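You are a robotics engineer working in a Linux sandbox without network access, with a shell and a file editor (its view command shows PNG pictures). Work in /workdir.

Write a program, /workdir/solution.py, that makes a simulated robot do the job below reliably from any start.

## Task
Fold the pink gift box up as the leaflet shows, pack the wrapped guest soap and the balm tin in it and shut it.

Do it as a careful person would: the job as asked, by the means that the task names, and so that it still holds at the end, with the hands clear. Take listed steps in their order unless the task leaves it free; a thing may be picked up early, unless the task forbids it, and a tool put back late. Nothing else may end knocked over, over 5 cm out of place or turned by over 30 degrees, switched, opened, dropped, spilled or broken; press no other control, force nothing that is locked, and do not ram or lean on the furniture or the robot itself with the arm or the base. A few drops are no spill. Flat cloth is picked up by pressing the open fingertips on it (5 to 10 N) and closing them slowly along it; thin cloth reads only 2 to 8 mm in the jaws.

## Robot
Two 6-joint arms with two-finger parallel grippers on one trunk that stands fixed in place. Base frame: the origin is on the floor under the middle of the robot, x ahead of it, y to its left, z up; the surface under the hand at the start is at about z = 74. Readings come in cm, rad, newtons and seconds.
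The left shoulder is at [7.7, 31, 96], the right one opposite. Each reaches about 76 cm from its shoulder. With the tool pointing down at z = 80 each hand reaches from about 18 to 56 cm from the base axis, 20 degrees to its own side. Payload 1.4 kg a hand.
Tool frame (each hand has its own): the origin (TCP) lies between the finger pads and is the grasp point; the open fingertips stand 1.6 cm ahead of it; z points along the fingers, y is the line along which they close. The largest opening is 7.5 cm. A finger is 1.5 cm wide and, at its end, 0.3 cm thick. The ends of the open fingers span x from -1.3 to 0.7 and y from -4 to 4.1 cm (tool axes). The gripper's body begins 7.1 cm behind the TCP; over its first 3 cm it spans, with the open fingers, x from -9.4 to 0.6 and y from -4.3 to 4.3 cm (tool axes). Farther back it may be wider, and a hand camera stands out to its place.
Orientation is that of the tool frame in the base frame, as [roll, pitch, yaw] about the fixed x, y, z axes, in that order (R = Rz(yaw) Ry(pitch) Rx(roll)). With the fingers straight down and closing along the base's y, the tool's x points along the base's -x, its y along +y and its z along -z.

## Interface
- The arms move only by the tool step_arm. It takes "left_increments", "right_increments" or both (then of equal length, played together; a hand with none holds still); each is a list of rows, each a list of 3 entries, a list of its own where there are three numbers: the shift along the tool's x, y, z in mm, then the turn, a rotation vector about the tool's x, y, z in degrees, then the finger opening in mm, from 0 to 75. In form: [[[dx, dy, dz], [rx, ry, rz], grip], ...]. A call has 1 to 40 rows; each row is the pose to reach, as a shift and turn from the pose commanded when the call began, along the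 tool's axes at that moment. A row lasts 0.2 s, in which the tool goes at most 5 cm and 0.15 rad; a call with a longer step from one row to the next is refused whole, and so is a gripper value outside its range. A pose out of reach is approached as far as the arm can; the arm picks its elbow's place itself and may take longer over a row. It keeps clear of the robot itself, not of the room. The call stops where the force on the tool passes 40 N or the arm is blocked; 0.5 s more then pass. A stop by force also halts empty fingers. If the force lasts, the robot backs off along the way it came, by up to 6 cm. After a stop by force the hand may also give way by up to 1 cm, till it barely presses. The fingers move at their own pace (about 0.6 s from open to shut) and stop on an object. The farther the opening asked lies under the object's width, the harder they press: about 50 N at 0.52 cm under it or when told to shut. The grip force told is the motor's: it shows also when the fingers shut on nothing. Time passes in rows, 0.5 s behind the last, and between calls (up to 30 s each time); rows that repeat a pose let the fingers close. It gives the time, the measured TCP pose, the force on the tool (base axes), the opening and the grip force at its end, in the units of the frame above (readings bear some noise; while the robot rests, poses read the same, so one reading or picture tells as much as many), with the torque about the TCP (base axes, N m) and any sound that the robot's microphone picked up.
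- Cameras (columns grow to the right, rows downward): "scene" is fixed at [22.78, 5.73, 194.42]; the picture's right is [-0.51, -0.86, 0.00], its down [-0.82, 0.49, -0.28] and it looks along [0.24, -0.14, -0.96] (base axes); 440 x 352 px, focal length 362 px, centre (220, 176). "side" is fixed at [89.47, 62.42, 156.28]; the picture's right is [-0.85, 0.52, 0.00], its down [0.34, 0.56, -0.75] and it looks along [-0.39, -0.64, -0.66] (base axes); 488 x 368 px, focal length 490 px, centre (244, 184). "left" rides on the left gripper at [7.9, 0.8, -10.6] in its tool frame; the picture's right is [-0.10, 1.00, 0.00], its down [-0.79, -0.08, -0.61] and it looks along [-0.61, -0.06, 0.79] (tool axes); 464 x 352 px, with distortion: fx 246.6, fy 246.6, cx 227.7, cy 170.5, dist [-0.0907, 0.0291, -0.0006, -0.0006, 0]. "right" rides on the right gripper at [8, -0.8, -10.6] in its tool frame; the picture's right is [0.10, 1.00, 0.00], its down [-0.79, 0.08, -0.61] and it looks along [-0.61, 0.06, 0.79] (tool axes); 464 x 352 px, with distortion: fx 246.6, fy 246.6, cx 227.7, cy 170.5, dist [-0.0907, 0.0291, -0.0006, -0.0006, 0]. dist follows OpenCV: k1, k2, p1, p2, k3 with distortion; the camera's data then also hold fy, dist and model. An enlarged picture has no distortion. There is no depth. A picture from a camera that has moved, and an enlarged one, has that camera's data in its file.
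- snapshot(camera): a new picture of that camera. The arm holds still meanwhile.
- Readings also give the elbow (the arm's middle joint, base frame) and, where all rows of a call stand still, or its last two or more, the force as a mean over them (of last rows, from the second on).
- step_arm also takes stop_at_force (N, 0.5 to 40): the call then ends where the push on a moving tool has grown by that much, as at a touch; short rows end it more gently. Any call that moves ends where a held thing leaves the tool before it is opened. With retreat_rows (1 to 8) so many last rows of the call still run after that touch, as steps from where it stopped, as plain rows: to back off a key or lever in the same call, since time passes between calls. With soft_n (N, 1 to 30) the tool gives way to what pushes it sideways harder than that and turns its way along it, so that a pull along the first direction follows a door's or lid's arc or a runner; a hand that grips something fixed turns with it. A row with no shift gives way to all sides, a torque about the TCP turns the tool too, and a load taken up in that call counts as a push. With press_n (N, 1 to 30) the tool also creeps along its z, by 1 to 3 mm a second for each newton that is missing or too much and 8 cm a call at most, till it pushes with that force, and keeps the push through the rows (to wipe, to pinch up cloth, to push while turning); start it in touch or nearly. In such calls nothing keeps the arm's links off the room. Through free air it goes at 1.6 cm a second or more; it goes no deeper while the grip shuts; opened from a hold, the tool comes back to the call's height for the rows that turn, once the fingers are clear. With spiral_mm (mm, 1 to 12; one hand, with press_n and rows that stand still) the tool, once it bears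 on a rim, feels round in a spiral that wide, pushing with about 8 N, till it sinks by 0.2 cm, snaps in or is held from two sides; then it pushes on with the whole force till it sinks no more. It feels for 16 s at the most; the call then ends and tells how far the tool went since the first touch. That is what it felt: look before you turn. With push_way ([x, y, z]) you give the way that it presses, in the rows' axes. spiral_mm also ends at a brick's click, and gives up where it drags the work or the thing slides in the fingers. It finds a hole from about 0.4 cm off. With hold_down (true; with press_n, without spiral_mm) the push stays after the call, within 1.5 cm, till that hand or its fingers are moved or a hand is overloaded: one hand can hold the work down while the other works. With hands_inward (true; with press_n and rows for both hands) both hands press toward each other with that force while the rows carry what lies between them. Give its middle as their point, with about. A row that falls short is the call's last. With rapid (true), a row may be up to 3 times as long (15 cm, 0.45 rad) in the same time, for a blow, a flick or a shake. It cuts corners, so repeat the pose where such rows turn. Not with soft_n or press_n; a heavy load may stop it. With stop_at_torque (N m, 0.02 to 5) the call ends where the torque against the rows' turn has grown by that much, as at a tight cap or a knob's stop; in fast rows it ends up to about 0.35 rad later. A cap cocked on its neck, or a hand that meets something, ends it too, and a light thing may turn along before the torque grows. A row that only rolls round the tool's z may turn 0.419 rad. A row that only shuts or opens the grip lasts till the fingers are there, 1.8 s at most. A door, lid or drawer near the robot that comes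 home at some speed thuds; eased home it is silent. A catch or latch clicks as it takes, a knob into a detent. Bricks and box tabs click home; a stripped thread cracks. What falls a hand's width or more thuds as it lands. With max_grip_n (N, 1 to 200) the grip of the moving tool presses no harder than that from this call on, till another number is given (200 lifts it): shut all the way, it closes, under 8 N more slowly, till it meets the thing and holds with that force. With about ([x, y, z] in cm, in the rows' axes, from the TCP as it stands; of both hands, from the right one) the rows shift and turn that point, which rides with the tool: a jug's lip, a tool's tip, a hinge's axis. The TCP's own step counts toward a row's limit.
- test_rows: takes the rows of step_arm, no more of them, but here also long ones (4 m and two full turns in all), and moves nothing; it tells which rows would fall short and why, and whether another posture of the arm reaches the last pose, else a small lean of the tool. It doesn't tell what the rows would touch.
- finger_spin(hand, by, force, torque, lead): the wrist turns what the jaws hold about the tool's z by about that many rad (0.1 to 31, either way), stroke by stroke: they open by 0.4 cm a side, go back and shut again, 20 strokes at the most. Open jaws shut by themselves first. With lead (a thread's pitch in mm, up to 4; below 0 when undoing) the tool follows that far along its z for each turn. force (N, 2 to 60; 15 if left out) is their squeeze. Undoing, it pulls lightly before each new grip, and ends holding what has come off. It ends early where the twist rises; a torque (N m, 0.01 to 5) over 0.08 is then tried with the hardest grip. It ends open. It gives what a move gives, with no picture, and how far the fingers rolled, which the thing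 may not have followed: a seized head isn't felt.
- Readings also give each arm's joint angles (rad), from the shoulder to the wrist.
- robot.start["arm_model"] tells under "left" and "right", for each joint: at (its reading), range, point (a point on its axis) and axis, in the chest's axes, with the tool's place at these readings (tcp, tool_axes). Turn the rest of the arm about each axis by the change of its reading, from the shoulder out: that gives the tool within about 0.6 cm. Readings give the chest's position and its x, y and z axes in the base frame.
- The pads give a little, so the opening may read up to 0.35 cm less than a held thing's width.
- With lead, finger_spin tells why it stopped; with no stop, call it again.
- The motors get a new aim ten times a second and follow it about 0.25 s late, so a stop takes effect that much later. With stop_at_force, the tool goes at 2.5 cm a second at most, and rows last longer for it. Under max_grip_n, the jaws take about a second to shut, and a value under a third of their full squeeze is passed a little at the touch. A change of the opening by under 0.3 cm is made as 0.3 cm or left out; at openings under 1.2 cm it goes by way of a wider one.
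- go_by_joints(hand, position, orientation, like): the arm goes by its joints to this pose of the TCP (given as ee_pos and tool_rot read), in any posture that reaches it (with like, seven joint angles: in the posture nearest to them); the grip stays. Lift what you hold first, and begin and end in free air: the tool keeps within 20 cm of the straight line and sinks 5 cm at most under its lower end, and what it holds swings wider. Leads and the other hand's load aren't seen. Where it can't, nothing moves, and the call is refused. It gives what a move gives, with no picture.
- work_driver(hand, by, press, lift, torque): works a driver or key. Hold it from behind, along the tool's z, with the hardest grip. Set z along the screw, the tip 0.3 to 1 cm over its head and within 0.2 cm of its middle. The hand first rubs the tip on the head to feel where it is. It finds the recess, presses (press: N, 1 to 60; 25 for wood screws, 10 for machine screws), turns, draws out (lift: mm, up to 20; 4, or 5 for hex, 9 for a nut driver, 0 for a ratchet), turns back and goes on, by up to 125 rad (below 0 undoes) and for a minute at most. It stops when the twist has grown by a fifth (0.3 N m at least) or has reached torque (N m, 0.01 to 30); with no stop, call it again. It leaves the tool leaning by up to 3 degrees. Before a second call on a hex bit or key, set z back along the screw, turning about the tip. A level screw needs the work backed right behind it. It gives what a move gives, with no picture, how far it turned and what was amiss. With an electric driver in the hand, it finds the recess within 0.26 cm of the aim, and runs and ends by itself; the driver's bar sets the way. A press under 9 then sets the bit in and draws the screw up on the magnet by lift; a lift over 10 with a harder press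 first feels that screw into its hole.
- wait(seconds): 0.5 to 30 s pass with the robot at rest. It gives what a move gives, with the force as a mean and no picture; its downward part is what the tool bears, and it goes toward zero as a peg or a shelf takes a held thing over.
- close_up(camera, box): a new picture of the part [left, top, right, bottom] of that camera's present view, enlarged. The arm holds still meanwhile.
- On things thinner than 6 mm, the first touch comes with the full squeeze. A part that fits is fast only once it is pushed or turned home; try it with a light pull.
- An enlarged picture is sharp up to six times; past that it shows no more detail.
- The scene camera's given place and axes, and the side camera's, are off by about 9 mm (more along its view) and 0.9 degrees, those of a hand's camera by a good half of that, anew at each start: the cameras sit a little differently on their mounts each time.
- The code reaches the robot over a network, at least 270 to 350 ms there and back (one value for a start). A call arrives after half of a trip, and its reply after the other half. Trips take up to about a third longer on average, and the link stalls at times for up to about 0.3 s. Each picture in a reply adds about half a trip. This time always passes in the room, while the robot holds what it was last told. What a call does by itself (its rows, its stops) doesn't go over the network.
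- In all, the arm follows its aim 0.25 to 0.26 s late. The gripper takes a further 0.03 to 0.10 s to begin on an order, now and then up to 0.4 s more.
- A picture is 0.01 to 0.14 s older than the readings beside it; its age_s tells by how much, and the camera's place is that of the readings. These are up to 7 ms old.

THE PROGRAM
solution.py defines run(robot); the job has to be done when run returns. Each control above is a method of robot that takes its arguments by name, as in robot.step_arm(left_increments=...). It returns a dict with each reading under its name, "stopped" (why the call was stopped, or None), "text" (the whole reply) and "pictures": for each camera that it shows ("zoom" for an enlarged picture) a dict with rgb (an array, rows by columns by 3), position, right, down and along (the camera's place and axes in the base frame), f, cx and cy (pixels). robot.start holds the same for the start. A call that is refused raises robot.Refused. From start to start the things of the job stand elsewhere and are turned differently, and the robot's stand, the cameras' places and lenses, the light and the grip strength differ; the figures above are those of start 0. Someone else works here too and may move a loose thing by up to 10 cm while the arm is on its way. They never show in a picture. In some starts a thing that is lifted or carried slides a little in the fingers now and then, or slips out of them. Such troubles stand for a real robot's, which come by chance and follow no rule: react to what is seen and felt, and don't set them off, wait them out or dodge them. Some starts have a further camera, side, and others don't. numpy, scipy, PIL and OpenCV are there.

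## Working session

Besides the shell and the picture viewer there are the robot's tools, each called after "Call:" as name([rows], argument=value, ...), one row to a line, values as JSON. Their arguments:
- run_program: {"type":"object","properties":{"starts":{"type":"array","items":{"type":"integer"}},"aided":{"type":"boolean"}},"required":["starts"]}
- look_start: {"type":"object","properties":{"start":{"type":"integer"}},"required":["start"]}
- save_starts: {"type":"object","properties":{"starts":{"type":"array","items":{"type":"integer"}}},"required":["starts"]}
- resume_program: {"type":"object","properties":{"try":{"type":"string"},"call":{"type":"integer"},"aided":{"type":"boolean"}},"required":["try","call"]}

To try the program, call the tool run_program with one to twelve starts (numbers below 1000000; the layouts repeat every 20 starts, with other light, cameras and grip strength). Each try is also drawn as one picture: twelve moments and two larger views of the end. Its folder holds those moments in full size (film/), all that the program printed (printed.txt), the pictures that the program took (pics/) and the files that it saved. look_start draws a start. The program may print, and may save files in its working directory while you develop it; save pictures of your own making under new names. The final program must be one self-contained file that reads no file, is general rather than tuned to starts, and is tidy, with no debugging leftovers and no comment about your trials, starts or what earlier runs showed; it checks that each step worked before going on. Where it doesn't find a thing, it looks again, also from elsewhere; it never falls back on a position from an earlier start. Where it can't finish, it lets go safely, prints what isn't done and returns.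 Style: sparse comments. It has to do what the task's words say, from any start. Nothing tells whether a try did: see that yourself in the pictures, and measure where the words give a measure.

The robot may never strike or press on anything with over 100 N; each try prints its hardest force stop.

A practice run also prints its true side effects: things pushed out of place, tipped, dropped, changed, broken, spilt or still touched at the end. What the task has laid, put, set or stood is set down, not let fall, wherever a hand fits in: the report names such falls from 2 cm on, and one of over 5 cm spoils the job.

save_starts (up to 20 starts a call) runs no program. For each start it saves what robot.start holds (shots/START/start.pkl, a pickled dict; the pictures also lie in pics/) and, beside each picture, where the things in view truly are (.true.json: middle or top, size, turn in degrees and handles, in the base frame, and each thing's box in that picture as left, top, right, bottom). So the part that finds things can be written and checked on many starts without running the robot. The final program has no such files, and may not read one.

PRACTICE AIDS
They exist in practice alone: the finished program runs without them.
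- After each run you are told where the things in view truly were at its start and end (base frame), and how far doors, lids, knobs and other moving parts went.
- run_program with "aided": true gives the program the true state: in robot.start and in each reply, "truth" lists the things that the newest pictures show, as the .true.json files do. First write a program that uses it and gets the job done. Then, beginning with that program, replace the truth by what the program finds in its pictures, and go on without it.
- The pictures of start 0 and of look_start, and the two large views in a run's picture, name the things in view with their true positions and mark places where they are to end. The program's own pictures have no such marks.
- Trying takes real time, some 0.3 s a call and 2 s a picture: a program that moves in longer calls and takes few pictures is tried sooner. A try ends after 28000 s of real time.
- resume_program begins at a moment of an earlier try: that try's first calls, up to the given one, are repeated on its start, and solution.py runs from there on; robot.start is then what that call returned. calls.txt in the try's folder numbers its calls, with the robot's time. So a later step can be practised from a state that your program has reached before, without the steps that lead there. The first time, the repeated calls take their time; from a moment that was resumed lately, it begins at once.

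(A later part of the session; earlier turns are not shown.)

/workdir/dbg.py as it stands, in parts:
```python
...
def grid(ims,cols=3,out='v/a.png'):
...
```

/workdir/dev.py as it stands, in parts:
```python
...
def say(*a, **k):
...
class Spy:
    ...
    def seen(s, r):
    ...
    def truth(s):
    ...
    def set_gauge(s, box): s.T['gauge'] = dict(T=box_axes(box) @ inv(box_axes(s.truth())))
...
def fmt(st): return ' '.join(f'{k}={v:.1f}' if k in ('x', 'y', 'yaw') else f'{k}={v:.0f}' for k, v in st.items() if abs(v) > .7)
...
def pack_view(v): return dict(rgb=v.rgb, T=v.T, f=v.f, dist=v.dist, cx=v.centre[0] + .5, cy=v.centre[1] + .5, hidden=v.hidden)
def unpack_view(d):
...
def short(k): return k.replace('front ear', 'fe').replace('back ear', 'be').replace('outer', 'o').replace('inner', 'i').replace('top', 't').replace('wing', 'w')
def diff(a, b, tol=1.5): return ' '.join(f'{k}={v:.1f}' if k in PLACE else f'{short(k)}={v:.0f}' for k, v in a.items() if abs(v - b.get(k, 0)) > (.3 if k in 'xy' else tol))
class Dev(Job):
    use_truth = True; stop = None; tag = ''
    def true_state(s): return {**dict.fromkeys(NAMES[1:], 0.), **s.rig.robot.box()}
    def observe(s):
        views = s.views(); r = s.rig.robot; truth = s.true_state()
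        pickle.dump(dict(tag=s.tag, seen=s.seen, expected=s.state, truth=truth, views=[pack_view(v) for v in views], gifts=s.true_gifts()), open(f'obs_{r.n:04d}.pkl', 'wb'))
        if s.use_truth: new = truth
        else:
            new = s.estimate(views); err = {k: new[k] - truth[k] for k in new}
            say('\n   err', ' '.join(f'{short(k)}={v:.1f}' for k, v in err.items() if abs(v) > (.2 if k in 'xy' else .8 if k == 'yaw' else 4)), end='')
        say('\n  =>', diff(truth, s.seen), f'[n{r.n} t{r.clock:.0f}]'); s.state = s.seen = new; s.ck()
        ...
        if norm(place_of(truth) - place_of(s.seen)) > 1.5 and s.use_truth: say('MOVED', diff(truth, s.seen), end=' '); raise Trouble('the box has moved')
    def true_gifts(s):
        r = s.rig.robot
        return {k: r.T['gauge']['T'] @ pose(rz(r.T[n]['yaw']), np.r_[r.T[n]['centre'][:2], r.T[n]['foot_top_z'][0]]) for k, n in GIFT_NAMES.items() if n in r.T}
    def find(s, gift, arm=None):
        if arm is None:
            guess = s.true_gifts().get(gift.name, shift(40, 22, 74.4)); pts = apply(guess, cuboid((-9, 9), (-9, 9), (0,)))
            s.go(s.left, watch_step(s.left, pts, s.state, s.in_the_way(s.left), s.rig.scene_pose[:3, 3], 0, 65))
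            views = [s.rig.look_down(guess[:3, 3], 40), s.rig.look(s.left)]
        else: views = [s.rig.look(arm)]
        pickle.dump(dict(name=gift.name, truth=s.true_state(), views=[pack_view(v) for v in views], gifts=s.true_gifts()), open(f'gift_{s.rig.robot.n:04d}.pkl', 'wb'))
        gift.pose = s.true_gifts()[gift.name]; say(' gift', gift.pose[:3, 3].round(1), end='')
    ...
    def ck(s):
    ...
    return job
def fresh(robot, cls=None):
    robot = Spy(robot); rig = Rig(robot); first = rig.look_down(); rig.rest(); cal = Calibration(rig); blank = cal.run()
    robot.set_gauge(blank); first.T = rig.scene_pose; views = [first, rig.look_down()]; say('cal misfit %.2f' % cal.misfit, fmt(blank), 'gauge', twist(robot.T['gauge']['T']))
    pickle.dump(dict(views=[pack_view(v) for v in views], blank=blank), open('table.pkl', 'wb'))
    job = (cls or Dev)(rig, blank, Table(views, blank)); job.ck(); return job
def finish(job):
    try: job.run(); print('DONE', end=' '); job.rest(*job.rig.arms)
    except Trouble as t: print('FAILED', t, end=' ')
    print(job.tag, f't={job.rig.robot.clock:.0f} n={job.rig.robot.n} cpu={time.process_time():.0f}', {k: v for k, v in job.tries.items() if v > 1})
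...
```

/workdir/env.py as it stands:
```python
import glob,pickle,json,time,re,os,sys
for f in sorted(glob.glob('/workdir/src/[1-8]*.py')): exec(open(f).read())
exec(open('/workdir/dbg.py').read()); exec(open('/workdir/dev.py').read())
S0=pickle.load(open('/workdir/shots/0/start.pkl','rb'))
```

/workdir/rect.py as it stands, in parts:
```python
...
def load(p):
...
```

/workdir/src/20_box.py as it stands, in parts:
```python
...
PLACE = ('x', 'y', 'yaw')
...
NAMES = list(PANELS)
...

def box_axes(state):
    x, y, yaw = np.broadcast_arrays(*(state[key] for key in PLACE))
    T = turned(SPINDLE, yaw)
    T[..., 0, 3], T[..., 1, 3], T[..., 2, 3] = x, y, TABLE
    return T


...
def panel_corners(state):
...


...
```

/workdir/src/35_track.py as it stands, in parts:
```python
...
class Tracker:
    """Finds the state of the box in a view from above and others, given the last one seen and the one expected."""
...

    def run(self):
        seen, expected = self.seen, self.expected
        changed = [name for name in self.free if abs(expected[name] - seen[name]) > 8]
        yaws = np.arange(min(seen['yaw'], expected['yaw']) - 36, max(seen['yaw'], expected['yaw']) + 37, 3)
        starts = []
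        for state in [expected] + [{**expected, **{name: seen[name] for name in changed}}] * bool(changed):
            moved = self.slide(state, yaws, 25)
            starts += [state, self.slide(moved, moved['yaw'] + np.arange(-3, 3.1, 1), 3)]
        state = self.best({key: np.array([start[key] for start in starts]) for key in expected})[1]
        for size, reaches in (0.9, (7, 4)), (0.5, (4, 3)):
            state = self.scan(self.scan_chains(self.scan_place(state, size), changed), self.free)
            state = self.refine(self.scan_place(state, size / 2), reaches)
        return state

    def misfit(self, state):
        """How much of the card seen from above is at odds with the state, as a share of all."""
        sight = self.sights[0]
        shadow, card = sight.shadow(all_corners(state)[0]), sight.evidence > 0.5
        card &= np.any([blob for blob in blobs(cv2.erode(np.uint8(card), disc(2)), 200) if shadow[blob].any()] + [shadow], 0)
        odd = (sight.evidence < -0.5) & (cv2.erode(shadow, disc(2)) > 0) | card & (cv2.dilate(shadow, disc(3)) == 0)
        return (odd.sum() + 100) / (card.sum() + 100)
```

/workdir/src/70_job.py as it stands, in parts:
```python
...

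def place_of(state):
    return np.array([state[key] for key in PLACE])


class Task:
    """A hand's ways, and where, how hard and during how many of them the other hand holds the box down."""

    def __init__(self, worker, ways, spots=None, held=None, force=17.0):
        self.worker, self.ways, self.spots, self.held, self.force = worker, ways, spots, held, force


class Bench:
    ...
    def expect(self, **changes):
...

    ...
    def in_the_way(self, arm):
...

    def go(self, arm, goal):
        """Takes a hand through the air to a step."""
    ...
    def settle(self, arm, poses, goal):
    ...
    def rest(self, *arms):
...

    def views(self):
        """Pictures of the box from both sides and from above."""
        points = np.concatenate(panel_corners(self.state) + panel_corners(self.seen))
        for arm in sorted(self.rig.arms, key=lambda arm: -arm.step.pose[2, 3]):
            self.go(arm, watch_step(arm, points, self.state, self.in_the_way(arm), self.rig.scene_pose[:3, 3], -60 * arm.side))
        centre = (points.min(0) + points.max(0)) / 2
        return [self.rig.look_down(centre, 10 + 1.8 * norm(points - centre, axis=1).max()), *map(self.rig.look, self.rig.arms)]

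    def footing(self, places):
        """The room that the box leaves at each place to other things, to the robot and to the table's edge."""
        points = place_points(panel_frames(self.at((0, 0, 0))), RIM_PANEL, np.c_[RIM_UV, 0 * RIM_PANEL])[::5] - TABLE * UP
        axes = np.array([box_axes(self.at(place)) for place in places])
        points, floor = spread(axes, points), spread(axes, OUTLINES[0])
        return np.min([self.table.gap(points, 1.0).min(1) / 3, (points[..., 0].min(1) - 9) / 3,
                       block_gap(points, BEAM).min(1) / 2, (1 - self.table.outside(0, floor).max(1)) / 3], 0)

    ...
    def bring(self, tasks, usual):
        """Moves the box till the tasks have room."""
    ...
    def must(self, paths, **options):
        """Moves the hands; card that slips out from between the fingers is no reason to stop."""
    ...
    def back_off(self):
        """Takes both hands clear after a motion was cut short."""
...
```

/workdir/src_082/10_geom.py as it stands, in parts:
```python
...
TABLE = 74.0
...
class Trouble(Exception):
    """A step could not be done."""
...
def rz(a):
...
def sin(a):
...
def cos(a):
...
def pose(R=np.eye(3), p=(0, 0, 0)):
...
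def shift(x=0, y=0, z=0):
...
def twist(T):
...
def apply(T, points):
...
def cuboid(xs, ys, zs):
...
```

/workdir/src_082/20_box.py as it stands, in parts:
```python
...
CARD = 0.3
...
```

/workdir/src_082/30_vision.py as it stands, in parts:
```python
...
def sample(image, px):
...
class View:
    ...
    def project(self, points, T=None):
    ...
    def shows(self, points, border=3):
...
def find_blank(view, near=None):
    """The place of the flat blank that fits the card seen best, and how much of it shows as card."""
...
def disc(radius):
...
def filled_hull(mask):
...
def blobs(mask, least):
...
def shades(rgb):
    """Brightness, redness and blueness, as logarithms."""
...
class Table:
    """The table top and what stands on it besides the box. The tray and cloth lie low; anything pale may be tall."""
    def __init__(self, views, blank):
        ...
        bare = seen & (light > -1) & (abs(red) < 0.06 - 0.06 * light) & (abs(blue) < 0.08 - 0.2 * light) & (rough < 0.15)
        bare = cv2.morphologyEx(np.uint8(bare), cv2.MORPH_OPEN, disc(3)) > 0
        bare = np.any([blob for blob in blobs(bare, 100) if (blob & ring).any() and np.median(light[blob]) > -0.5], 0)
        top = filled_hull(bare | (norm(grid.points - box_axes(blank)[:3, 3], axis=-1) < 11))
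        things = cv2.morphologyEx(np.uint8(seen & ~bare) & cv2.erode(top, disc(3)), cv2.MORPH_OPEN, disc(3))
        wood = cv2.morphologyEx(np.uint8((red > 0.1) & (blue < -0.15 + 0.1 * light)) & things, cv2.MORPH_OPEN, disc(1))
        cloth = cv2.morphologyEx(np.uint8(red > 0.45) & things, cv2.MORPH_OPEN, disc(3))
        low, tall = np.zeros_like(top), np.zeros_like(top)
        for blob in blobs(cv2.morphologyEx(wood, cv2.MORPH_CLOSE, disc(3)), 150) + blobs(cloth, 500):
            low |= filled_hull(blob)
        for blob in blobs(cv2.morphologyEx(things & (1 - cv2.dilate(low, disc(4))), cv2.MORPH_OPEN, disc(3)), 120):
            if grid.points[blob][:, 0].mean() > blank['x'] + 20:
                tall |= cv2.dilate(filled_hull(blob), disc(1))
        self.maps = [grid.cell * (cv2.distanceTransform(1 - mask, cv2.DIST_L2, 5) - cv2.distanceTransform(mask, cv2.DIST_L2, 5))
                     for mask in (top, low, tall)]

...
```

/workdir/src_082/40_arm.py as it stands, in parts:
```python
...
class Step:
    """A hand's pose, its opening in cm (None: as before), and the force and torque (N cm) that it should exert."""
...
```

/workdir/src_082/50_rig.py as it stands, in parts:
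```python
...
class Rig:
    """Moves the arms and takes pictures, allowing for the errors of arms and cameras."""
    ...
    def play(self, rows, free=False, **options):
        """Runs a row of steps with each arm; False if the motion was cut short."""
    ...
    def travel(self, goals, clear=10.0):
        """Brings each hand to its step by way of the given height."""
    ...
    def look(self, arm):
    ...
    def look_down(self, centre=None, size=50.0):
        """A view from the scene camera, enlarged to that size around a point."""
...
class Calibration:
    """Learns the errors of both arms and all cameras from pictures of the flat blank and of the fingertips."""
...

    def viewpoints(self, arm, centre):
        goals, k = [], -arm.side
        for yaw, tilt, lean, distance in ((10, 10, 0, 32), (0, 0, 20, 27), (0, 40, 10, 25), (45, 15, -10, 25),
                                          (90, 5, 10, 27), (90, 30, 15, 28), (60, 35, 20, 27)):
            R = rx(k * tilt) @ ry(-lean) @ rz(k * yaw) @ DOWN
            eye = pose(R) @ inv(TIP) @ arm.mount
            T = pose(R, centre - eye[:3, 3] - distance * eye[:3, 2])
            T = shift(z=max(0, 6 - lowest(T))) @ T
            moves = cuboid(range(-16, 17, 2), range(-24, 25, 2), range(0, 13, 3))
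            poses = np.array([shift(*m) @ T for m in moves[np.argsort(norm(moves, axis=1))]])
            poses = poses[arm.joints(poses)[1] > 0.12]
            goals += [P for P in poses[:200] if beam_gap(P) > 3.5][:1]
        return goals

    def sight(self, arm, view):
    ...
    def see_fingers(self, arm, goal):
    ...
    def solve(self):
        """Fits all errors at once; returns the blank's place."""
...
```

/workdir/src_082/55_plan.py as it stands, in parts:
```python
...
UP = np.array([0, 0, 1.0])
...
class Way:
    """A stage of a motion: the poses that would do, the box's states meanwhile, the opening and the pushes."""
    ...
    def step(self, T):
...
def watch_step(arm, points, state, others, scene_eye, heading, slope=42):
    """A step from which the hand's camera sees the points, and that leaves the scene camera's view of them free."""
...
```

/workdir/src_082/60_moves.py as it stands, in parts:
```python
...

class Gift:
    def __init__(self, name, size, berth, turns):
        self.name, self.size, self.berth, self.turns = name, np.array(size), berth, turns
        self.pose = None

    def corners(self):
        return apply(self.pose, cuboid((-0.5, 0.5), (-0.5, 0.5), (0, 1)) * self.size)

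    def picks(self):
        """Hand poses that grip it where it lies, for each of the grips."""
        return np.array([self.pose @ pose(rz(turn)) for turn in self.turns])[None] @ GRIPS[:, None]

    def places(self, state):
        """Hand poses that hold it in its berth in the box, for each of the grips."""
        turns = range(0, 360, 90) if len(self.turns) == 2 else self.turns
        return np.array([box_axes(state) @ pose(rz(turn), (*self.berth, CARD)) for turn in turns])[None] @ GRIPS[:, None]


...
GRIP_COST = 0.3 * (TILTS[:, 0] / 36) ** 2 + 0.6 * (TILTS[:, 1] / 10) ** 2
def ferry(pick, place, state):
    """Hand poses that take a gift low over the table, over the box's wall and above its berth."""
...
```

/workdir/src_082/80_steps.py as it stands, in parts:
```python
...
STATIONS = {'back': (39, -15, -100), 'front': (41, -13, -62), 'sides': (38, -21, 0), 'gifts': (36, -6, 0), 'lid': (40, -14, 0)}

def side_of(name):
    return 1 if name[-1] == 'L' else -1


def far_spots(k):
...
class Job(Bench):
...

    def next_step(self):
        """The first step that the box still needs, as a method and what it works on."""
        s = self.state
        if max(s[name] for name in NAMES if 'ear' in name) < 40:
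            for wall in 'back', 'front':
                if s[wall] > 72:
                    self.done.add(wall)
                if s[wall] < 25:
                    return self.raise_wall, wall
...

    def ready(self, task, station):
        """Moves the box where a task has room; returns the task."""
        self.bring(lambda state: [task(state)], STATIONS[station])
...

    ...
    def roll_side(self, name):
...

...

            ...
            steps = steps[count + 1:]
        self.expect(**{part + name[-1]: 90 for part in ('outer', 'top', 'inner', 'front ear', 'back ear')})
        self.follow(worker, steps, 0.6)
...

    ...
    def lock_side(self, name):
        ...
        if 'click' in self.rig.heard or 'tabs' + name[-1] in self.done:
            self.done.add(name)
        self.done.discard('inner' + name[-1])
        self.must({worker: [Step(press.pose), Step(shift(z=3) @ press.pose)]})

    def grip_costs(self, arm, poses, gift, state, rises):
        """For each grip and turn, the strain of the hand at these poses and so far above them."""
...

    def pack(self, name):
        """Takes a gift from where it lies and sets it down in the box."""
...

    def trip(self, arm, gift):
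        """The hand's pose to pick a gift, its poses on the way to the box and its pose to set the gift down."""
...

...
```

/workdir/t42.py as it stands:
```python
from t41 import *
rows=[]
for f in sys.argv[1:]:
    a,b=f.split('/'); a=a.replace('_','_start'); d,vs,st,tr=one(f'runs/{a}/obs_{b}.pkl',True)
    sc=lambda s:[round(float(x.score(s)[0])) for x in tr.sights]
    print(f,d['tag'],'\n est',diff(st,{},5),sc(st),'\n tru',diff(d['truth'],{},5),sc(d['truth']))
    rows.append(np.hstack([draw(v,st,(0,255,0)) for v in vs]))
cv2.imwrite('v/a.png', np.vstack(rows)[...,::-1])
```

View /workdir/v/a.png

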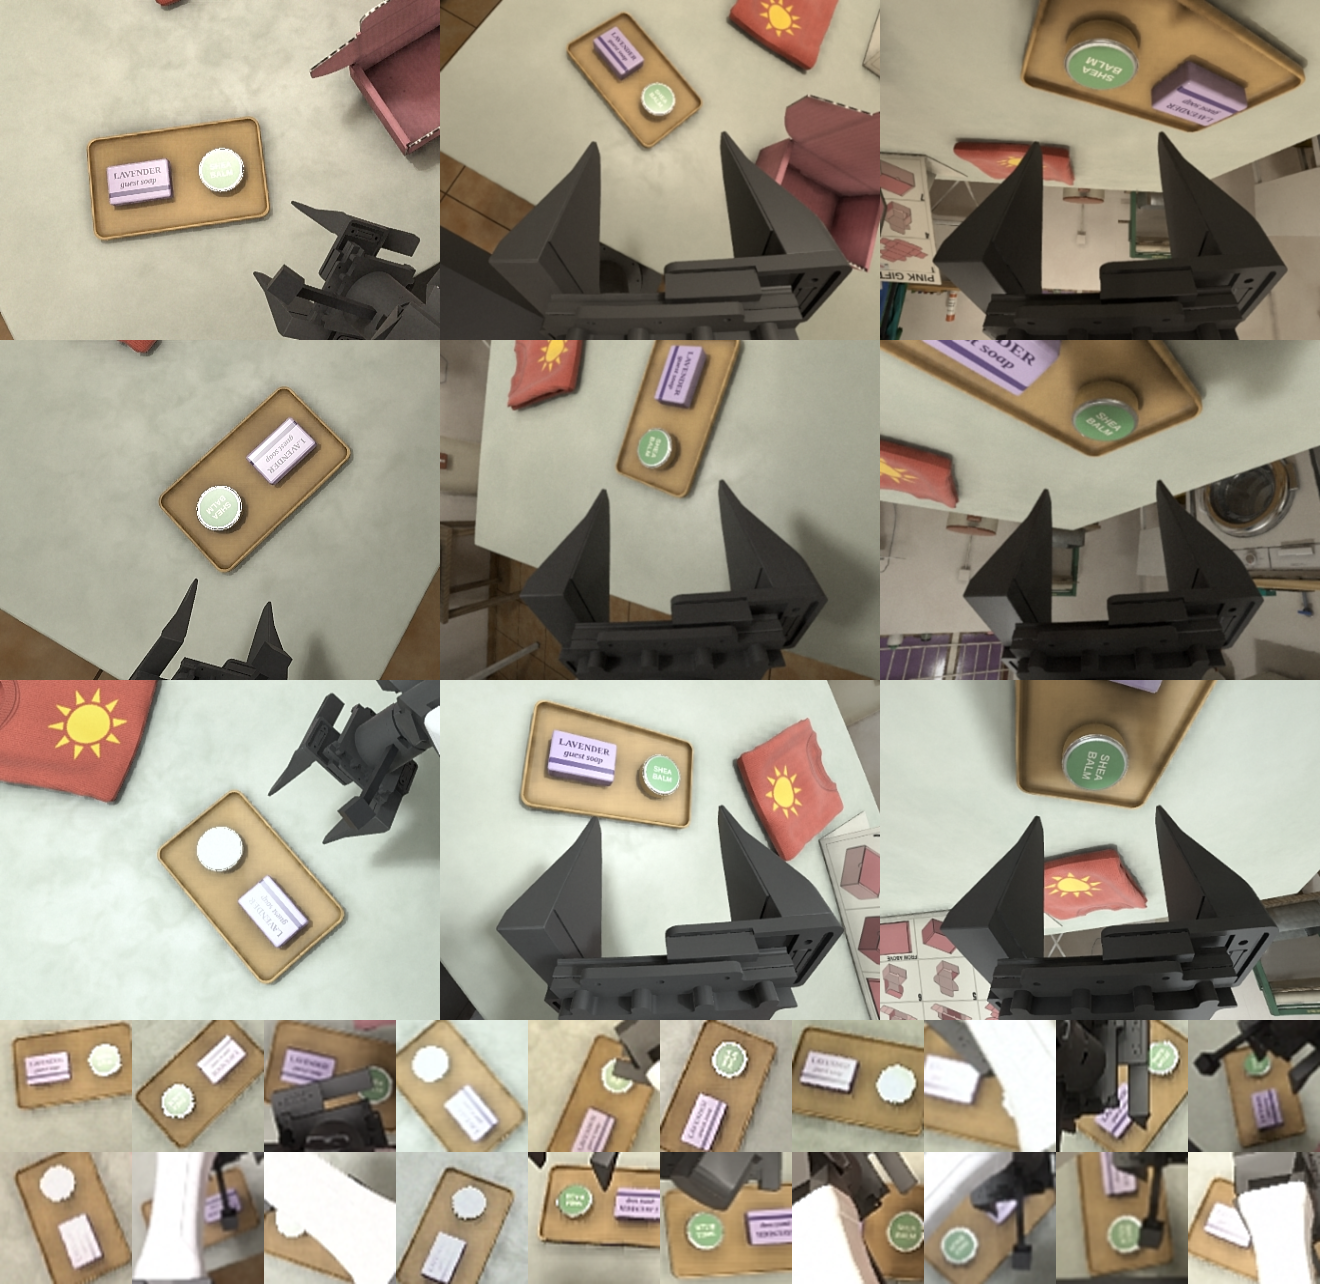

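```bash
cd /workdir && python - <<'EOF'
p='src/60_moves.py'; s=open(p).read()
old=s[s.index("class Gift:"):s.index("    def picks(self)")]
new='''def gift_evidence(view):
    """Near 1 where a view shows something that is neither table, wood, card nor cloth; 0 where the robot hides it."""
    colour, clear = shades(cv2.GaussianBlur(view.rgb, (0, 0), 0.8)), view.hidden == 0
    plain = clear & (abs(colour[..., 1] + 0.02) < 0.1) & (abs(colour[..., 2] + 0.08) < 0.15) & (colour[..., 0] > 4.4)
    light, red, blue = np.moveaxis(colour - np.median(colour[plain if plain.any() else clear], 0), -1, 0)
    odd = np.clip(np.max([light - 0.12, blue - 0.06, -0.06 - red], 0) / 0.06, 0, 1)
    for blob in blobs(clear & (red - blue > 0.2) & (light > -1.2), 1500):
        odd = np.maximum(odd, filled_hull(blob))
    return (2 * odd * np.clip((0.22 + blue - red) / 0.14, 0, 1) * np.clip((light + 1.3) / 0.3, 0, 1) - 1) * clear, blue - 0.5 * red, red + blue


class Gift:
    def __init__(self, name, size, berth, turns):
        self.name, self.size, self.berth, self.turns = name, np.array(size), np.array(berth), turns
        self.pose, self.round = None, size[0] == size[1]
        rim = [(cos(a), sin(a), 0) for a in range(0, 360, 15)] if self.round else [(1, 1, 0), (-1, 1, 0), (-1, -1, 0), (1, -1, 0)]
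        self.outline = self.size * rim / 2

    def find(self, views, centre, reach, cell):
        """The pose near the centre at which the gift's top fits the views best, and how well, from 0 to 1."""
        axis, half = np.arange(-reach - 6, reach + 6, cell), int(7 / cell)
        top = np.r_[centre[:2], centre[2] + self.size[2]]
        points = top + cuboid(axis, axis, (0,)).reshape(len(axis), -1, 3)
        maps, best = [], (-np.inf, None)
        for view in views:
            evidence, _, tint = gift_evidence(view)
            wrong = np.clip(((tint if self.round else -tint) - 0.15) / 0.15, 0, 1) * (evidence > 0)
            maps.append(sample(np.float32(evidence - wrong), view.project(points)) * view.shows(points))
        for yaw in range(0, 1 if self.round else 180, 4):
            outline, score = self.outline @ rz(yaw).T, 0
            for view, image in zip(views, maps):
                lean = (view.T[:3, 3] - top) * min(1.2, self.size[2] / (view.T[2, 3] - top[2]))
                face, whole = (cv2.fillConvexPoly(np.zeros((2 * half + 1,) * 2, np.float32),
                                                  cv2.convexHull(np.int32(16 * (shape[:, 1::-1] / cell + half))), 1, shift=4)
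                               for shape in (0.96 * outline, np.r_[outline, outline + lean]))
                ring = cv2.dilate(whole, disc(int(0.8 / cell))) - whole
                score += cv2.filter2D(image, -1, face / face.sum() - ring / ring.sum(), borderType=cv2.BORDER_CONSTANT)
            _, top_score, _, (j, i) = cv2.minMaxLoc(score, np.uint8(norm(points - top, axis=-1) < reach))
            best = max(best, (top_score / 2 / len(views), pose(rz(yaw), points[i, j] - self.size[2] * UP)), key=lambda option: option[0])
        return best

'''
s=s.replace(old,new); open(p,'w').write(s)
EOF
cat > t44.py <<'EOF'
from env import *
G={'tin':Gift('tin',(5,5,1.8),(0,0),0),'soap':Gift('soap',(7,4.5,2),(0,0),0)}
def yaw(T): return np.degrees(np.arctan2(T[1,0],T[0,0]))
def rep(g,vs,T,c,reach,cell):
    t=time.time(); sc,P=g.find(vs,c,reach,cell)
    return '%.2f (%.1f %.1f%s)'%(sc,*(P-T)[:2,3],'' if g.round else ' %.0f'%((yaw(P)-yaw(T)+90)%180-90))
for f in sorted(glob.glob('runs/*/gift_*.pkl')):
    d=pickle.load(open(f,'rb')); vs=[unpack_view(v) for v in d['views']]; g=G[d['name']]; T=d['gifts'][g.name]; c=T[:3,3]+(3,-2,0)
    print(f[9:-4],g.name,*[rep(g,v,T,c,16 if len(vs)>1 else 8,.25 if len(vs)>1 else .15) for v in ([vs,vs[:1],vs[1:]] if len(vs)>1 else [vs])],
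      '| none:', '%.2f'%g.find(vs,T[:3,3]+(0,-24,0),16,.25)[0] if len(vs)>1 else '', '| other', '%.2f'%G['tin' if g.name=='soap' else 'soap'].find(vs,T[:3,3],2,.25)[0])
for f in ['081_start0/obs_0596','081_start0/obs_0620','082_start1/obs_0705','082_start1/obs_0730','082_start3/obs_0852']:
    d=pickle.load(open('runs/'+f+'.pkl','rb')); vs=[unpack_view(v) for v in d['views']]
    print(f,*[n+' '+rep(G[n],v,d['gifts'][n],box_axes(d['truth'])[:3,3]+CARD*UP,7,.25) for n in G for v in (vs[:1],vs)])
EOF
python t44.py
```

```text
start0/gift_0574 tin 0.96 (0.0 0.0) 0.97 (0.0 -0.2) 0.97 (-0.2 0.0) | none: 0.26 | other 0.61
start0/gift_0580 tin 0.87 (-0.2 -0.1) | none:  | other 0.30
start0/gift_0599 soap 0.94 (0.0 0.0 1) 0.97 (-0.2 -0.2 1) 0.98 (0.0 0.0 1) | none: 0.15 | other 0.41
start0/gift_0604 soap 0.82 (-0.0 -0.2 -3) | none:  | other 0.32
start1/gift_0686 tin 0.92 (0.0 -0.2) 0.99 (0.0 -0.2) 0.96 (0.0 0.2) | none: 0.47 | other 0.53
start1/gift_0689 tin 0.96 (0.1 0.1) | none:  | other 0.34
start1/gift_0708 soap 0.95 (0.0 0.0 -2) 0.99 (0.0 -0.2 -2) 0.98 (-0.2 0.0 -2) | none: 0.16 | other 0.46
start1/gift_0714 soap 0.97 (-0.0 0.1 -2) | none:  | other 0.37
start3/gift_0767 tin 0.97 (0.0 0.0) 0.98 (0.0 0.0) 0.96 (0.0 0.0) | none: 0.16 | other 0.54
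start3/gift_0788 tin 0.96 (-0.0 0.4) | none:  | other 0.37
start3/gift_0807 soap 0.97 (0.0 0.0 1) 0.98 (0.0 0.0 1) 0.99 (0.0 0.2 1) | none: 0.16 | other 0.59
start3/gift_0810 soap 0.89 (-0.0 0.2 1) | none:  | other 0.31
081_start0/obs_0596 tin 0.95 (-0.0 0.1) tin 0.71 (-0.0 0.1) soap 0.50 (-6.6 -39.9 -7) soap 0.32 (-5.6 -39.9 -75)
081_start0/obs_0620 tin 0.94 (0.1 0.2) tin 0.74 (-0.2 -0.1) soap 0.91 (-0.2 0.2 0) soap 0.84 (-0.2 -0.1 0)
082_start1/obs_0705 tin 0.88 (0.1 0.1) tin 0.62 (0.1 0.1) soap 0.41 (-7.3 -35.9 46) soap 0.28 (-8.3 -35.6 82)
082_start1/obs_0730 tin 0.86 (-0.1 -0.1) tin 0.68 (-0.1 0.2) soap 0.86 (-0.1 -0.0 -1) soap 0.83 (-0.3 -0.0 -1)
082_start3/obs_0852 tin 0.43 (-0.2 -0.3) tin 0.56 (0.1 -0.0) soap 0.75 (-0.1 -0.2 -1) soap 0.64 (0.2 0.1 -1)
```

```bash
cd /workdir && python - <<'EOF'
def sub(p, old, new, n=1):
    s=open(p).read(); assert old in s, (p, old); open(p,'w').write(s.replace(old,new,n))
def between(p, a, b, new):
    s=open(p).read(); i=s.index(a); j=s.index(b,i) if b else len(s); open(p,'w').write(s[:i]+new+s[j:])
sub('src/60_moves.py', "* clear, blue - 0.5 * red, red + blue", "* clear, red + blue")
sub('src/60_moves.py', "evidence, _, tint = gift", "evidence, tint = gift")
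sub('src/60_moves.py', "Near 1 where a view shows something that is neither table, wood, card nor cloth; 0 where the robot hides it.", "A map that is 1 where a view shows neither table, wood, card nor cloth, and one that tells lilac from green.")
sub('src/30_vision.py', """        for blob in blobs(cv2.morphologyEx(wood, cv2.MORPH_CLOSE, disc(3)), 150) + blobs(cloth, 500):
""", """        trays = blobs(cv2.morphologyEx(wood & (1 - cv2.dilate(cloth, disc(4))), cv2.MORPH_CLOSE, disc(3)), 150)
        self.trays = [grid.points[filled_hull(blob) > 0].mean(0) for blob in trays]
        for blob in trays + blobs(cloth, 500):
""")
between('src/70_job.py', "    def views(self):", "    def footing(", '''    def overhead(self, margin):
        points = np.concatenate(panel_corners(self.state) + panel_corners(self.seen))
        centre = (points.min(0) + points.max(0)) / 2
        return self.rig.look_down(centre, margin + 1.8 * norm(points - centre, axis=1).max())

    def track(self, views, free):
        """The state that the views show, and whether it explains them."""
        tracker = Tracker(views, self.seen, self.state, free)
        state = tracker.run()
        return state, tracker.misfit(state) < 0.07

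    def loose(self):
        """The panels that may have moved since they were last seen."""
        return NAMES[1:]

    def observe(self):
        """Looks at the box from above and from both sides."""
        for margin in 25, 70, 40, 70:
            free = [name for name in self.loose() if abs(self.state[name] - self.seen[name]) > 8]
            glimpse, clear = self.track([self.overhead(margin)], free)
            if clear or margin > 25:
                place = {key: glimpse[key] for key in PLACE}
                self.state, self.seen = {**self.state, **place}, {**self.seen, **place}
            points = np.concatenate(panel_corners(self.state) + panel_corners(self.seen))
            for arm in sorted(self.rig.arms, key=lambda arm: -arm.step.pose[2, 3]):
                self.watch(arm, points, -60 * arm.side)
            state, clear = self.track([self.overhead(10), *map(self.rig.look, self.rig.arms)], self.loose())
            if clear and (abs(place_of(state) - place_of(self.state)) < (6, 6, 25)).all():
                self.state = self.seen = state
                return
        raise Trouble('the box was not seen clearly')

    def watch(self, arm, points, heading, slope=42):
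        self.go(arm, watch_step(arm, points, self.state, self.in_the_way(arm), self.rig.scene_pose[:3, 3], heading, slope))

    def has_moved(self):
        """Whether the box is seen from above to have left its place, which is then brought up to date."""
        state, _ = self.track([self.overhead(20)], [])
        if (abs(place_of(state) - place_of(self.state)) < (0.6, 0.6, 2.5)).all():
            return False
        self.state = self.seen = state
        return True

    def confirm(self):
        if self.has_moved():
            raise Trouble('the box has moved')

''')
between('src/80_steps.py', "    def pack(self", "    def trip(", '''    def spot(self, gift, views, centre, reach, cell=0.25):
        """Updates a gift's pose if the views show it near the centre."""
        for some in [views] + [[view] for view in views if len(views) > 1]:
            found = {other: other.find(some, np.r_[centre[:2], TABLE + 0.4], reach, cell) for other in self.gifts.values()}
            score, T = found[gift]
            if score > 0.58 and all(score >= rival or norm((P - T)[:3, 3]) > 3.5 for rival, P in found.values()):
                gift.pose = T
                return True
        return False

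    def search(self, gift):
        """Looks for a gift where it last was, then on the tray, on the way to the box and all round the box."""
        box = box_axes(self.state)[:3, 3]
        places = [gift.pose[:3, 3]] if gift.pose is not None else []
        places += self.table.trays + [(tray + box) / 2 for tray in self.table.trays] + [box + (0, v, 0) for v in (20, 0, -15)]
        for centre in places:
            inside = norm(centre - box) < 8
            self.watch(self.left, centre + cuboid((-9, 9), (-9, 9), (0,)), self.state['yaw'] - 30 if inside else 0, 65)
            if self.spot(gift, [self.rig.look_down(centre, 44), self.rig.look(self.left)], centre, 8 if inside else 18):
                return
            self.rest(self.right)
        raise Trouble('the %s was not found' % gift.name)

    def in_box(self, gift):
        return (abs(apply(inv(box_axes(self.state)), gift.pose[:3, 3])[:2]) < (5, 7.5)).all()

    def pack(self, name):
        """Takes a gift from where it lies and sets it down in the box."""
        gift = self.gifts[name]
        self.search(gift)
        if not self.in_box(gift):
            self.transfer(gift, self.approach(gift))
            self.has_moved()
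            self.search(gift)
        if self.in_box(gift):
            self.done.add(name)
            side = apply(inv(box_axes(self.state)), gift.pose[:3, 3])[1]
            for other in self.gifts.values():
                other.berth[1] = -np.sign(side) * np.clip(6.9 - abs(side), 3.2, 4.6)

    def approach(self, gift):
        """Brings the box into reach and a hand over a gift; returns that hand's arm."""
        costs = {arm: GRIP_COST + self.grip_costs(arm, gift.picks(), gift, self.state, (0, 5)).min(1) for arm in self.rig.arms}
        arm = min(costs, key=lambda arm: costs[arm].min() - 0.2 * arm.side)
        good = costs[arm] < costs[arm].min() + 0.6
        self.bring(lambda s: [Task(arm, [Way(gift.places(s)[good].reshape(-1, 4, 4), [s], gift.size[1] + 0.8)])], STATIONS['gifts'])
        self.rest(self.rig.other(arm))
        for _ in range(4):
            before = gift.pose[:3, 3]
            self.go(arm, Step(shift(z=6) @ self.trip(arm, gift)[0], 7.2))
            if not self.spot(gift, [self.rig.look(arm)], before, 6, 0.15):
                self.search(gift)
            elif norm(gift.pose[:3, 3] - before) < 1.5:
                return arm
        raise Trouble('the %s did not stay in sight' % gift.name)

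    def transfer(self, gift, arm):
        def bear(poses, pace):
            self.must({arm: [Step(T) for T in poses]}, pace=pace, hold=2, max_grip_n=30)
            if abs(arm.width - gift.size[1]) > 0.6:
                raise Trouble('the %s was not held' % gift.name)

        self.has_moved()
        pick, path, place = self.trip(arm, gift)
        self.must({arm: [Step(shift(z=3.5) @ pick, 7.2)]}, free=True)
        self.settle(arm, [], Step(shift(z=3.5) @ pick, 7.2))
        self.must({arm: [Step(pick)]}, pace=0.8, hold=2)
        try:
            self.must({arm: [Step(pick, 0)]}, hold=5, max_grip_n=30)
            bear([pick], 1.0)
            bear(path[:1], 0.9)
            in_box = inv(box_axes(self.state)) @ place
            if self.has_moved():
                path = ferry(pick, box_axes(self.state) @ in_box, self.state)
            bear(path[1:], 2.5)
            self.has_moved()
            place = box_axes(self.state) @ in_box
            bear([shift(z=8.6) @ place, shift(z=-0.4) @ place], 0.9)
            gift.pose = box_axes(self.state) @ shift(*gift.berth, CARD)
            self.must({arm: [Step(shift(z=-0.2) @ place, gift.size[1] + 0.8)]}, hold=4)
        finally:
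            self.rig.play({arm: [arm.step]}, max_grip_n=200)
        self.must({arm: [Step(shift(z=9) @ place)]}, pace=1.2)

''')
sub('src/80_steps.py', "    def next_step(self):", '''    def loose(self):
        locked = [side for side in 'LR' if 'top' + side in self.done]
        fast = ['front', 'back'] * bool(locked) + [part + side for part in SIDE_PARTS for side in locked]
        return [name for name in NAMES[1:] if name not in fast]

    def next_step(self):''')
sub('src/80_steps.py', "\n\n\ndef side_of", "\nSIDE_PARTS = ('outer', 'top', 'inner', 'front ear', 'back ear')\n\n\ndef side_of")
sub('src/80_steps.py', "for part in ('outer', 'top', 'inner', 'front ear', 'back ear')})", "for part in SIDE_PARTS})")
sub('src/80_steps.py', "            self.done.add(name)\n        self.done.discard", "            self.done.add(name)\n            self.expect(front=90, back=90, **{part + name[-1]: 90 for part in SIDE_PARTS})\n        self.done.discard")
# calibration watches the blank
between('src/50_rig.py', "    def run(self):\n        rig = self.rig", "    def viewpoints", '''    def run(self):
        """Returns the blank's place, or None if the blank was not seen well or did not stay there."""
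        rig = self.rig
        self.blank, score = find_blank(rig.look_down())
        centre = apply(box_axes(self.blank), (4, 0, 0))
        if score < 0.4 or not self.sight(None, rig.look_down(centre, 56)):
            return None
        for arm in rig.right, rig.left:
            good = 0
            for goal in self.viewpoints(arm, centre):
                rig.travel({arm: Step(goal, 7.5)}, 7)
                if self.sight(arm, rig.look(arm)):
                    good += 1
                    if good < 3 and self.has_moved(centre):
                        good = 0
                        break
                    if good == 1:
                        self.see_fingers(arm, goal)
                    if good < 3:
                        self.solve()
            rig.rest(arm)
            if good < 4 or self.has_moved(centre):
                return None
        return self.solve()

    def has_moved(self, centre):
        state = Tracker([self.rig.look_down(centre, 70)], self.blank, self.blank, []).run()
        return (abs(place_of(state) - place_of(self.blank)) > (0.9, 0.9, 3)).any()

''')
s=open('src/70_job.py').read(); t=s[s.index("def place_of"):s.index("class Task")]; open('src/70_job.py','w').write(s.replace(t,''))
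sub('src/20_box.py', "def box_axes", t+"def box_axes")
EOF
cat > src/90_run.py <<'EOF'
def survey(rig):
    """Calibrates the robot and maps the table; returns the blank's place and the map."""
    first = rig.look_down()
    for _ in range(4):
        rig.rest()
        blank = Calibration(rig).run()
        if blank:
            first.T = rig.scene_pose
            return blank, Table([first, rig.look_down()], blank)
        first = rig.look_down()
    raise Trouble('the flat box was not found')


def run(robot):
    rig, job = Rig(robot), None
    try:
        job = Job(rig, *survey(rig))
        job.run()
        print('The box is folded, packed and shut.')
    except (Trouble, robot.Refused) as trouble:
        print('Not done: %s.' % trouble, 'Still to do: %s.' % (job.remaining() if job else 'everything'))
    if job:
        job.withdraw()
EOF
python - <<'EOF'
def sub(p, old, new, n=1):
    s=open(p).read(); assert old in s, (p, old); open(p,'w').write(s.replace(old,new,n))
def between(p, a, b, new):
    s=open(p).read(); i=s.index(a); j=s.index(b,i) if b else len(s); open(p,'w').write(s[:i]+new+s[j:])
sub('/workdir/src/80_steps.py', "    def ready(self", '''    def remaining(self):
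        parts = {'folding': {'topL', 'topR'} <= self.done, **{'packing the ' + name: name in self.done for name in self.gifts}, 'shutting the lid': False}
        return ', '.join(part for part, done in parts.items() if not done)

    def withdraw(self):
        """Takes both hands clear of the box."""
        for _ in range(2):
            try:
                return self.rest(*self.rig.arms)
            except Trouble:
                self.back_off()

    def ready(self''')
p='/workdir/dev.py'
between(p, "    def observe(s):", "    def true_gifts", '''    def track(s, views, free):
        rec = dict(tag=s.tag, seen=s.seen, expected=s.state, truth=s.true_state(), views=[pack_view(v) for v in views], free=list(free))
        st, clear = Job.track(s, views, free); n = s.rig.robot.n; bad = errors(st, rec['truth'])
        if len(views) > 1 and (bad or not clear or s.keep): pickle.dump(rec, open(f'obs_{n:04d}.pkl', 'wb'))
        if len(views) > 1 and (bad or not clear): say(f'\\n   err{n}', bad, '' if clear else 'UNCLEAR', end='')
        return st, clear
    keep = False; last = None
    def observe(s):
        r = s.rig.robot; before = s.last or s.seen; Job.observe(s); truth = s.last = s.true_state()
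        if s.use_truth: s.state = s.seen = truth
        say('\\n  =>', diff(truth, before), f'[n{r.n} t{r.clock:.0f}]'); s.ck()
    def has_moved(s):
        old = s.state; m = Job.has_moved(s)
        if m: say('MOVED', diff(s.state, old), 'err', errors(s.state, s.true_state()), end=' ')
        return m
''')
between(p, "    def find(s, gift", "    def next_step", '''    def spot(s, gift, views, centre, reach, cell=.25):
        ok = Job.spot(s, gift, views, centre, reach, cell); T = s.true_gifts().get(gift.name, np.eye(4))
        say('spot', (gift.pose - T)[:2, 3].round(1) if ok else 'NONE', end=' ')
        if not ok or norm((gift.pose - T)[:2, 3]) > .7: pickle.dump(dict(name=gift.name, truth=s.true_state(), views=[pack_view(v) for v in views], gifts=s.true_gifts(), centre=centre), open(f'gift_{s.rig.robot.n:04d}.pkl', 'wb'))
        return ok
''')
sub(p, "class Dev(Job):\n    use_truth = True", '''def errors(st, truth):
    e = {k: st[k] - truth[k] for k in st}
    for k in 'LR': e['top' + k] += e.pop('inner' + k)
    return ' '.join(f'{short(k)}{v:+.1f}' if k in PLACE else f'{short(k)}{v:+.0f}' for k, v in e.items() if abs(v) > (.35 if k in 'xy' else 1.3 if k == 'yaw' else 5 if k in ('front', 'back', 'lid') else 14))
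class Dev(Job):
    use_truth = False''')
between(p, "def fresh(", "def finish", '''def fresh(robot, cls=None):
    robot = Spy(robot); rig = Rig(robot); T0 = globals()['Table']
    def Tab(views, blank): pickle.dump(dict(views=[pack_view(v) for v in views], blank=blank), open('table.pkl', 'wb')); return T0(views, blank)
    globals()['Table'] = Tab; blank, table = survey(rig); globals()['Table'] = T0
    robot.set_gauge(blank); say('cal', fmt(blank), 'gauge', twist(robot.T['gauge']['T']), 'n', robot.n)
    job = (cls or Dev)(rig, blank, table); job.ck(); return job
''')
sub(p, "job.rest(*job.rig.arms)", "job.withdraw()")
EOF
cat mk.sh mock.py lg.sh ex/full.py ex/go.py; sed -i 's/\[1-8\]/[1-9]/' mk.sh env.py
```

```text
#!/bin/bash
# mk.sh [experiment]: build solution.py
if [ -z "$1" ]; then cat src/*.py > solution.py; else (echo "import os; os.environ['OMP_NUM_THREADS']=os.environ['OPENBLAS_NUM_THREADS']='1'"; cat src/[1-8]*.py dev.py ex/$1.py) > solution.py; fi
python -m py_compile solution.py
# kinematic dry run: python mock.py RUN/ck_x.pkl [ex]   (catches Python errors only)
exec(open('/workdir/env.py').read())
os.makedirs('/tmp/mock',exist_ok=True); os.chdir('/tmp/mock'); os.system('rm -rf /tmp/mock/*')
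class Mock:
    Refused=Exception
    def __init__(s): s.start=S0; s.t=0
    def reply(s,**k):
        r=dict(clock=s.t,text='',stopped=None,pictures={**S0['pictures'],'zoom':S0['pictures']['scene']})
        for a in job.rig.arms:
            T=a.aim; q=a.joints(T@TIP)[0]; T=a.chain(q)[0]; g=a.step.grip
            if g==0 and 'pack' in (job.tag or ''): g=job.gifts[job.tag[5:]].size[1]
            r.update({a.name+'_joint angles':np.insert(q,2,0),a.name+'_ee_pos':T[:3,3],a.name+'_tool_rot':Rotation.from_matrix(T[:3,:3]).as_euler('xyz'),a.name+'_width':g,a.name+'_wrist_force':[0,0,0]})
        if 'lock' in (job.tag or ''): r['text']='click click'
        return r
    def step_arm(s,**k): s.t+=1; r=s.reply(); r['pictures']={}; return r
    snapshot=close_up=wait=reply
class Dry(Dev):
    def true_state(s): return dict(s.state)
    def ck(s): ck_key(s.rig)
job=resume(Mock(),sys.argv[1],Dry)
finish(job); print(open('log.txt').read()[-int(sys.argv[2]) if len(sys.argv)>2 else -1500:])
#!/bin/sh
# lg.sh RUN : compact log
for d in runs/$1*; do echo "== $d"; sed 's/room \(\[[^]]*\]\) \(\[[^]]*\]\)/r\1\2/; s/  */ /g' $d/log.txt | awk '{ if ($0 ~ /^ =>/ || $0 ~ /^ err/) printf "%s\n", $0; else printf "%s", substr($0,1,'${2:-230}') }'; echo; done
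def run(robot): finish(fresh(robot))
def run(robot): finish(auto_resume(robot))
```

```bash
cd /workdir && ./lg.sh 082_start12 400; ./lg.sh 082_start13 400;  ./lg.sh 082_start17 330; grep -n "robot's body" runs/082_start12/calls.txt | head -2; ls runs/082_start12 runs/082_start12/pics | head -30 | tr '\n' ' '; sed -n '60,64p' runs/082_start12/calls.txt | cut -c1-400
```

```text
== runs/082_start12
cal misfit 0.79 x=24.1 y=-5.1 yaw=-31.3 gauge [ 0.12 0.25 -0. 0. 0. -0. ]# raise_wall back drag [ 35. -6. -88.]  => x=34.8 y=-17.7 yaw=-58.7 [n53 t107]
drag [ 35. -6. -88.] [62]>> left hand OOR: row 13 (row 13: the arm would meet the robot's body; short by 2.1 cm and 0.122 rad) [63]>> left hand OOR: row 1 (row 1: the arm would meet the robot's body; short by 2.4 cm and 0.122 rad) [64]>> left hand OOR: row 1 (row 1: the arm would meet the robot's body; short by 2.4 cm and 0.122 rad)  !! back off [68]>> left hand OOR: row 1 (row 1: the arm would meet the robot's body; short by 2.4 cm and 0.122 rad) [69]>> left hand OOR: row 1 (row 1: the arm would meet the robot's body; short by 2.3 cm and 0.122 rad) [70]>> left hand OOR: row 1 (row 1: the arm would meet the robot's body; short by 2.5 cm and 0.122 rad) 
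== runs/082_start13
cal misfit 0.93 x=32.5 y=-29.1 yaw=25.8 gauge [-0.61 0.31 0. 0. 0. -0.02]# raise_wall back drag [ 35. -18. -88.]  => x=35.0 y=-27.4 yaw=0.5 [n57 t118]
drag [ 35. -18. -88.]  => x=35.3 y=-24.5 yaw=-32.6 [n71 t151]
drag [ 35. -18. -88.]  => x=36.4 y=-25.6 yaw=-49.1 [n87 t189]
drag [ 35. -18. -88.]  => x=35.1 y=-19.3 yaw=-75.9 [n103 t226]
drag [ 35. -18. -88.]  => y=-18.5 yaw=-83.2 [n119 t272]
r[0.2 2.5 2. 0.5][1.1 3.8 1.2 1.9] -0 -0 -0 -0 0 0 -0 -0 -0 -0 -0 -0 -0 0 1 1 5 18 37 58 80 102 76 46 45  => back=45 [n160 t354]
# crease_wall back r[1.4 1.9 2. 0.7][ 0.1 1.3 0.4 -0.3] 47 62 78 90 103 116 128 137 142 146 150 149 136 106 87 87 87  => back=87 beL=-15 beR=-15 y=-16.6 [n195 t439]
# raise_wall front drag [ 37. -19. -74.] [205]>> left hand OOR: row 12 (row 12: the arm would meet the other arm; short by 0.3 cm and 0.0 rad) [205]>> the left forearm leant on something, up to 9 N  !! back off [206]>> the right upper arm leant on something, up to 10 N [207]>> left hand OOR: row 7 (row 7: the arm would meet the other arm; short by 1.9 cm and 0.0 rad) [208]>> right hand OOR: row 6 (row 6: the arm would meet the other arm; short by 1.8 cm and 0.0 rad)  => back=80 x=35.7 y=-17.7 yaw=-72.1 [n215 t503]
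# raise_wall front drag [ 37. -19. -74.]  => x=36.8 y=-18.9 [n229 t562]
r[ 0.7 1.9 0.9 -0. ][ 0.2 0.5 -0.2 0. ] 0 0 0 [243]>> right hand OOR: row 2 (row 2: the arm would meet the robot's body; short by 0.6 cm and 0.035 rad) 0  !! back off [246]>> right hand OOR: row 1 (row 1: the arm would meet the robot's body; short by 0.4 cm and 0.017 rad) [248]>> right hand OOR: row 1 (row 1: the arm would meet the robot's body; short by 3.5 cm and 0.0 rad) [249]>> right hand OOR: row 1 (row 1: the arm would meet the robot's body; short by 3.2 cm and 0.0 rad) [250]>> right hand OOR: row 2 (row 2: the arm would meet the robot's body
== runs/082_start17
cal misfit 1.08 x=25.7 y=-22.4 yaw=36.3 gauge [-2.11 -0.18 0. 0. 0. 0. ]# raise_wall back drag [ 37. -12. -100.]  => x=27.8 y=-26.1 yaw=4.9 [n56 t106]
drag [ 37. -12. -100.]  => y=-27.1 yaw=-18.9 [n73 t148]
drag [ 37. -12. -100.]  => x=28.7 y=-25.8 yaw=-43.2 [n88 t186]
drag [ 37. -12. -100.]  => x=31.4 y=-24.8 yaw=-51.8 [n103 t221]
drag [ 37. -12. -100.]  => x=33.6 y=-13.5 yaw=-85.2 [n119 t266]
r[1.2 1.6 2. 0.5][1.5 2.6 1.4 1.3] 0 0 0 -0 0 0 0 -0 -0 -0 -0 -0 -0 0 0 1 6 19 37 58 79 100 74 44 44  => back=44 [n162 t347]
# crease_wall back r[1.3 1.6 2. 0.7][1.4 3.3 1.5 0.4] 44 60 75 87 100 114 126 136 141 145 148 148 135 108 88 86 86  => back=86 beL=-12 beR=-12 y=-12.0 yaw=-88.2 [n200 t426]
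# raise_wall front drag [ 35. -19. -86.] [210]>> left hand OOR: row 15 (row 15: the arm would meet the robot's body; short by 2.1 cm and 0.105 rad) [211]>> left hand OOR: row 1 (row 1: the arm would meet the robot's body; short by 2.2 cm and 0.122 rad) [212]>> left hand OOR: row 1 (row 1: the arm would meet the robot's body; sho !! back off [216]>> left hand OOR: row 1 (row 1: the arm would meet the robot's body; short by 2.1 cm and 0.122 rad) [217]>> left hand OOR: row 1 (row 1: the arm would meet the robot's body; short by 2.2 cm and 0.122 rad) [218]>> left hand OOR: row 1 (row 1: the arm would meet the robot's body; short by 2.3 cm and 0.122 rad) 
runs/082_start12: calls.txt ck_0039.key ck_0039.pkl ck_0053.key ck_0053.pkl con_0046.pkl con_0060.pkl film film.png log.txt obs_0053.pkl pics printed.txt solution.py table.pkl trace.txt  runs/082_start12/pics: 000_left.json 000_left.png 000_right.json 000_right.png 000_scene.json 000_scene.png 000_side.json 000_side.png 001_scene.json 001_scene.png 003_scene.json 60 123.2 s snapshot
61 129.0 s step_arm
62 132.6 s step_arm
63 133.6 s step_arm
64 134.7 s step_arm
```

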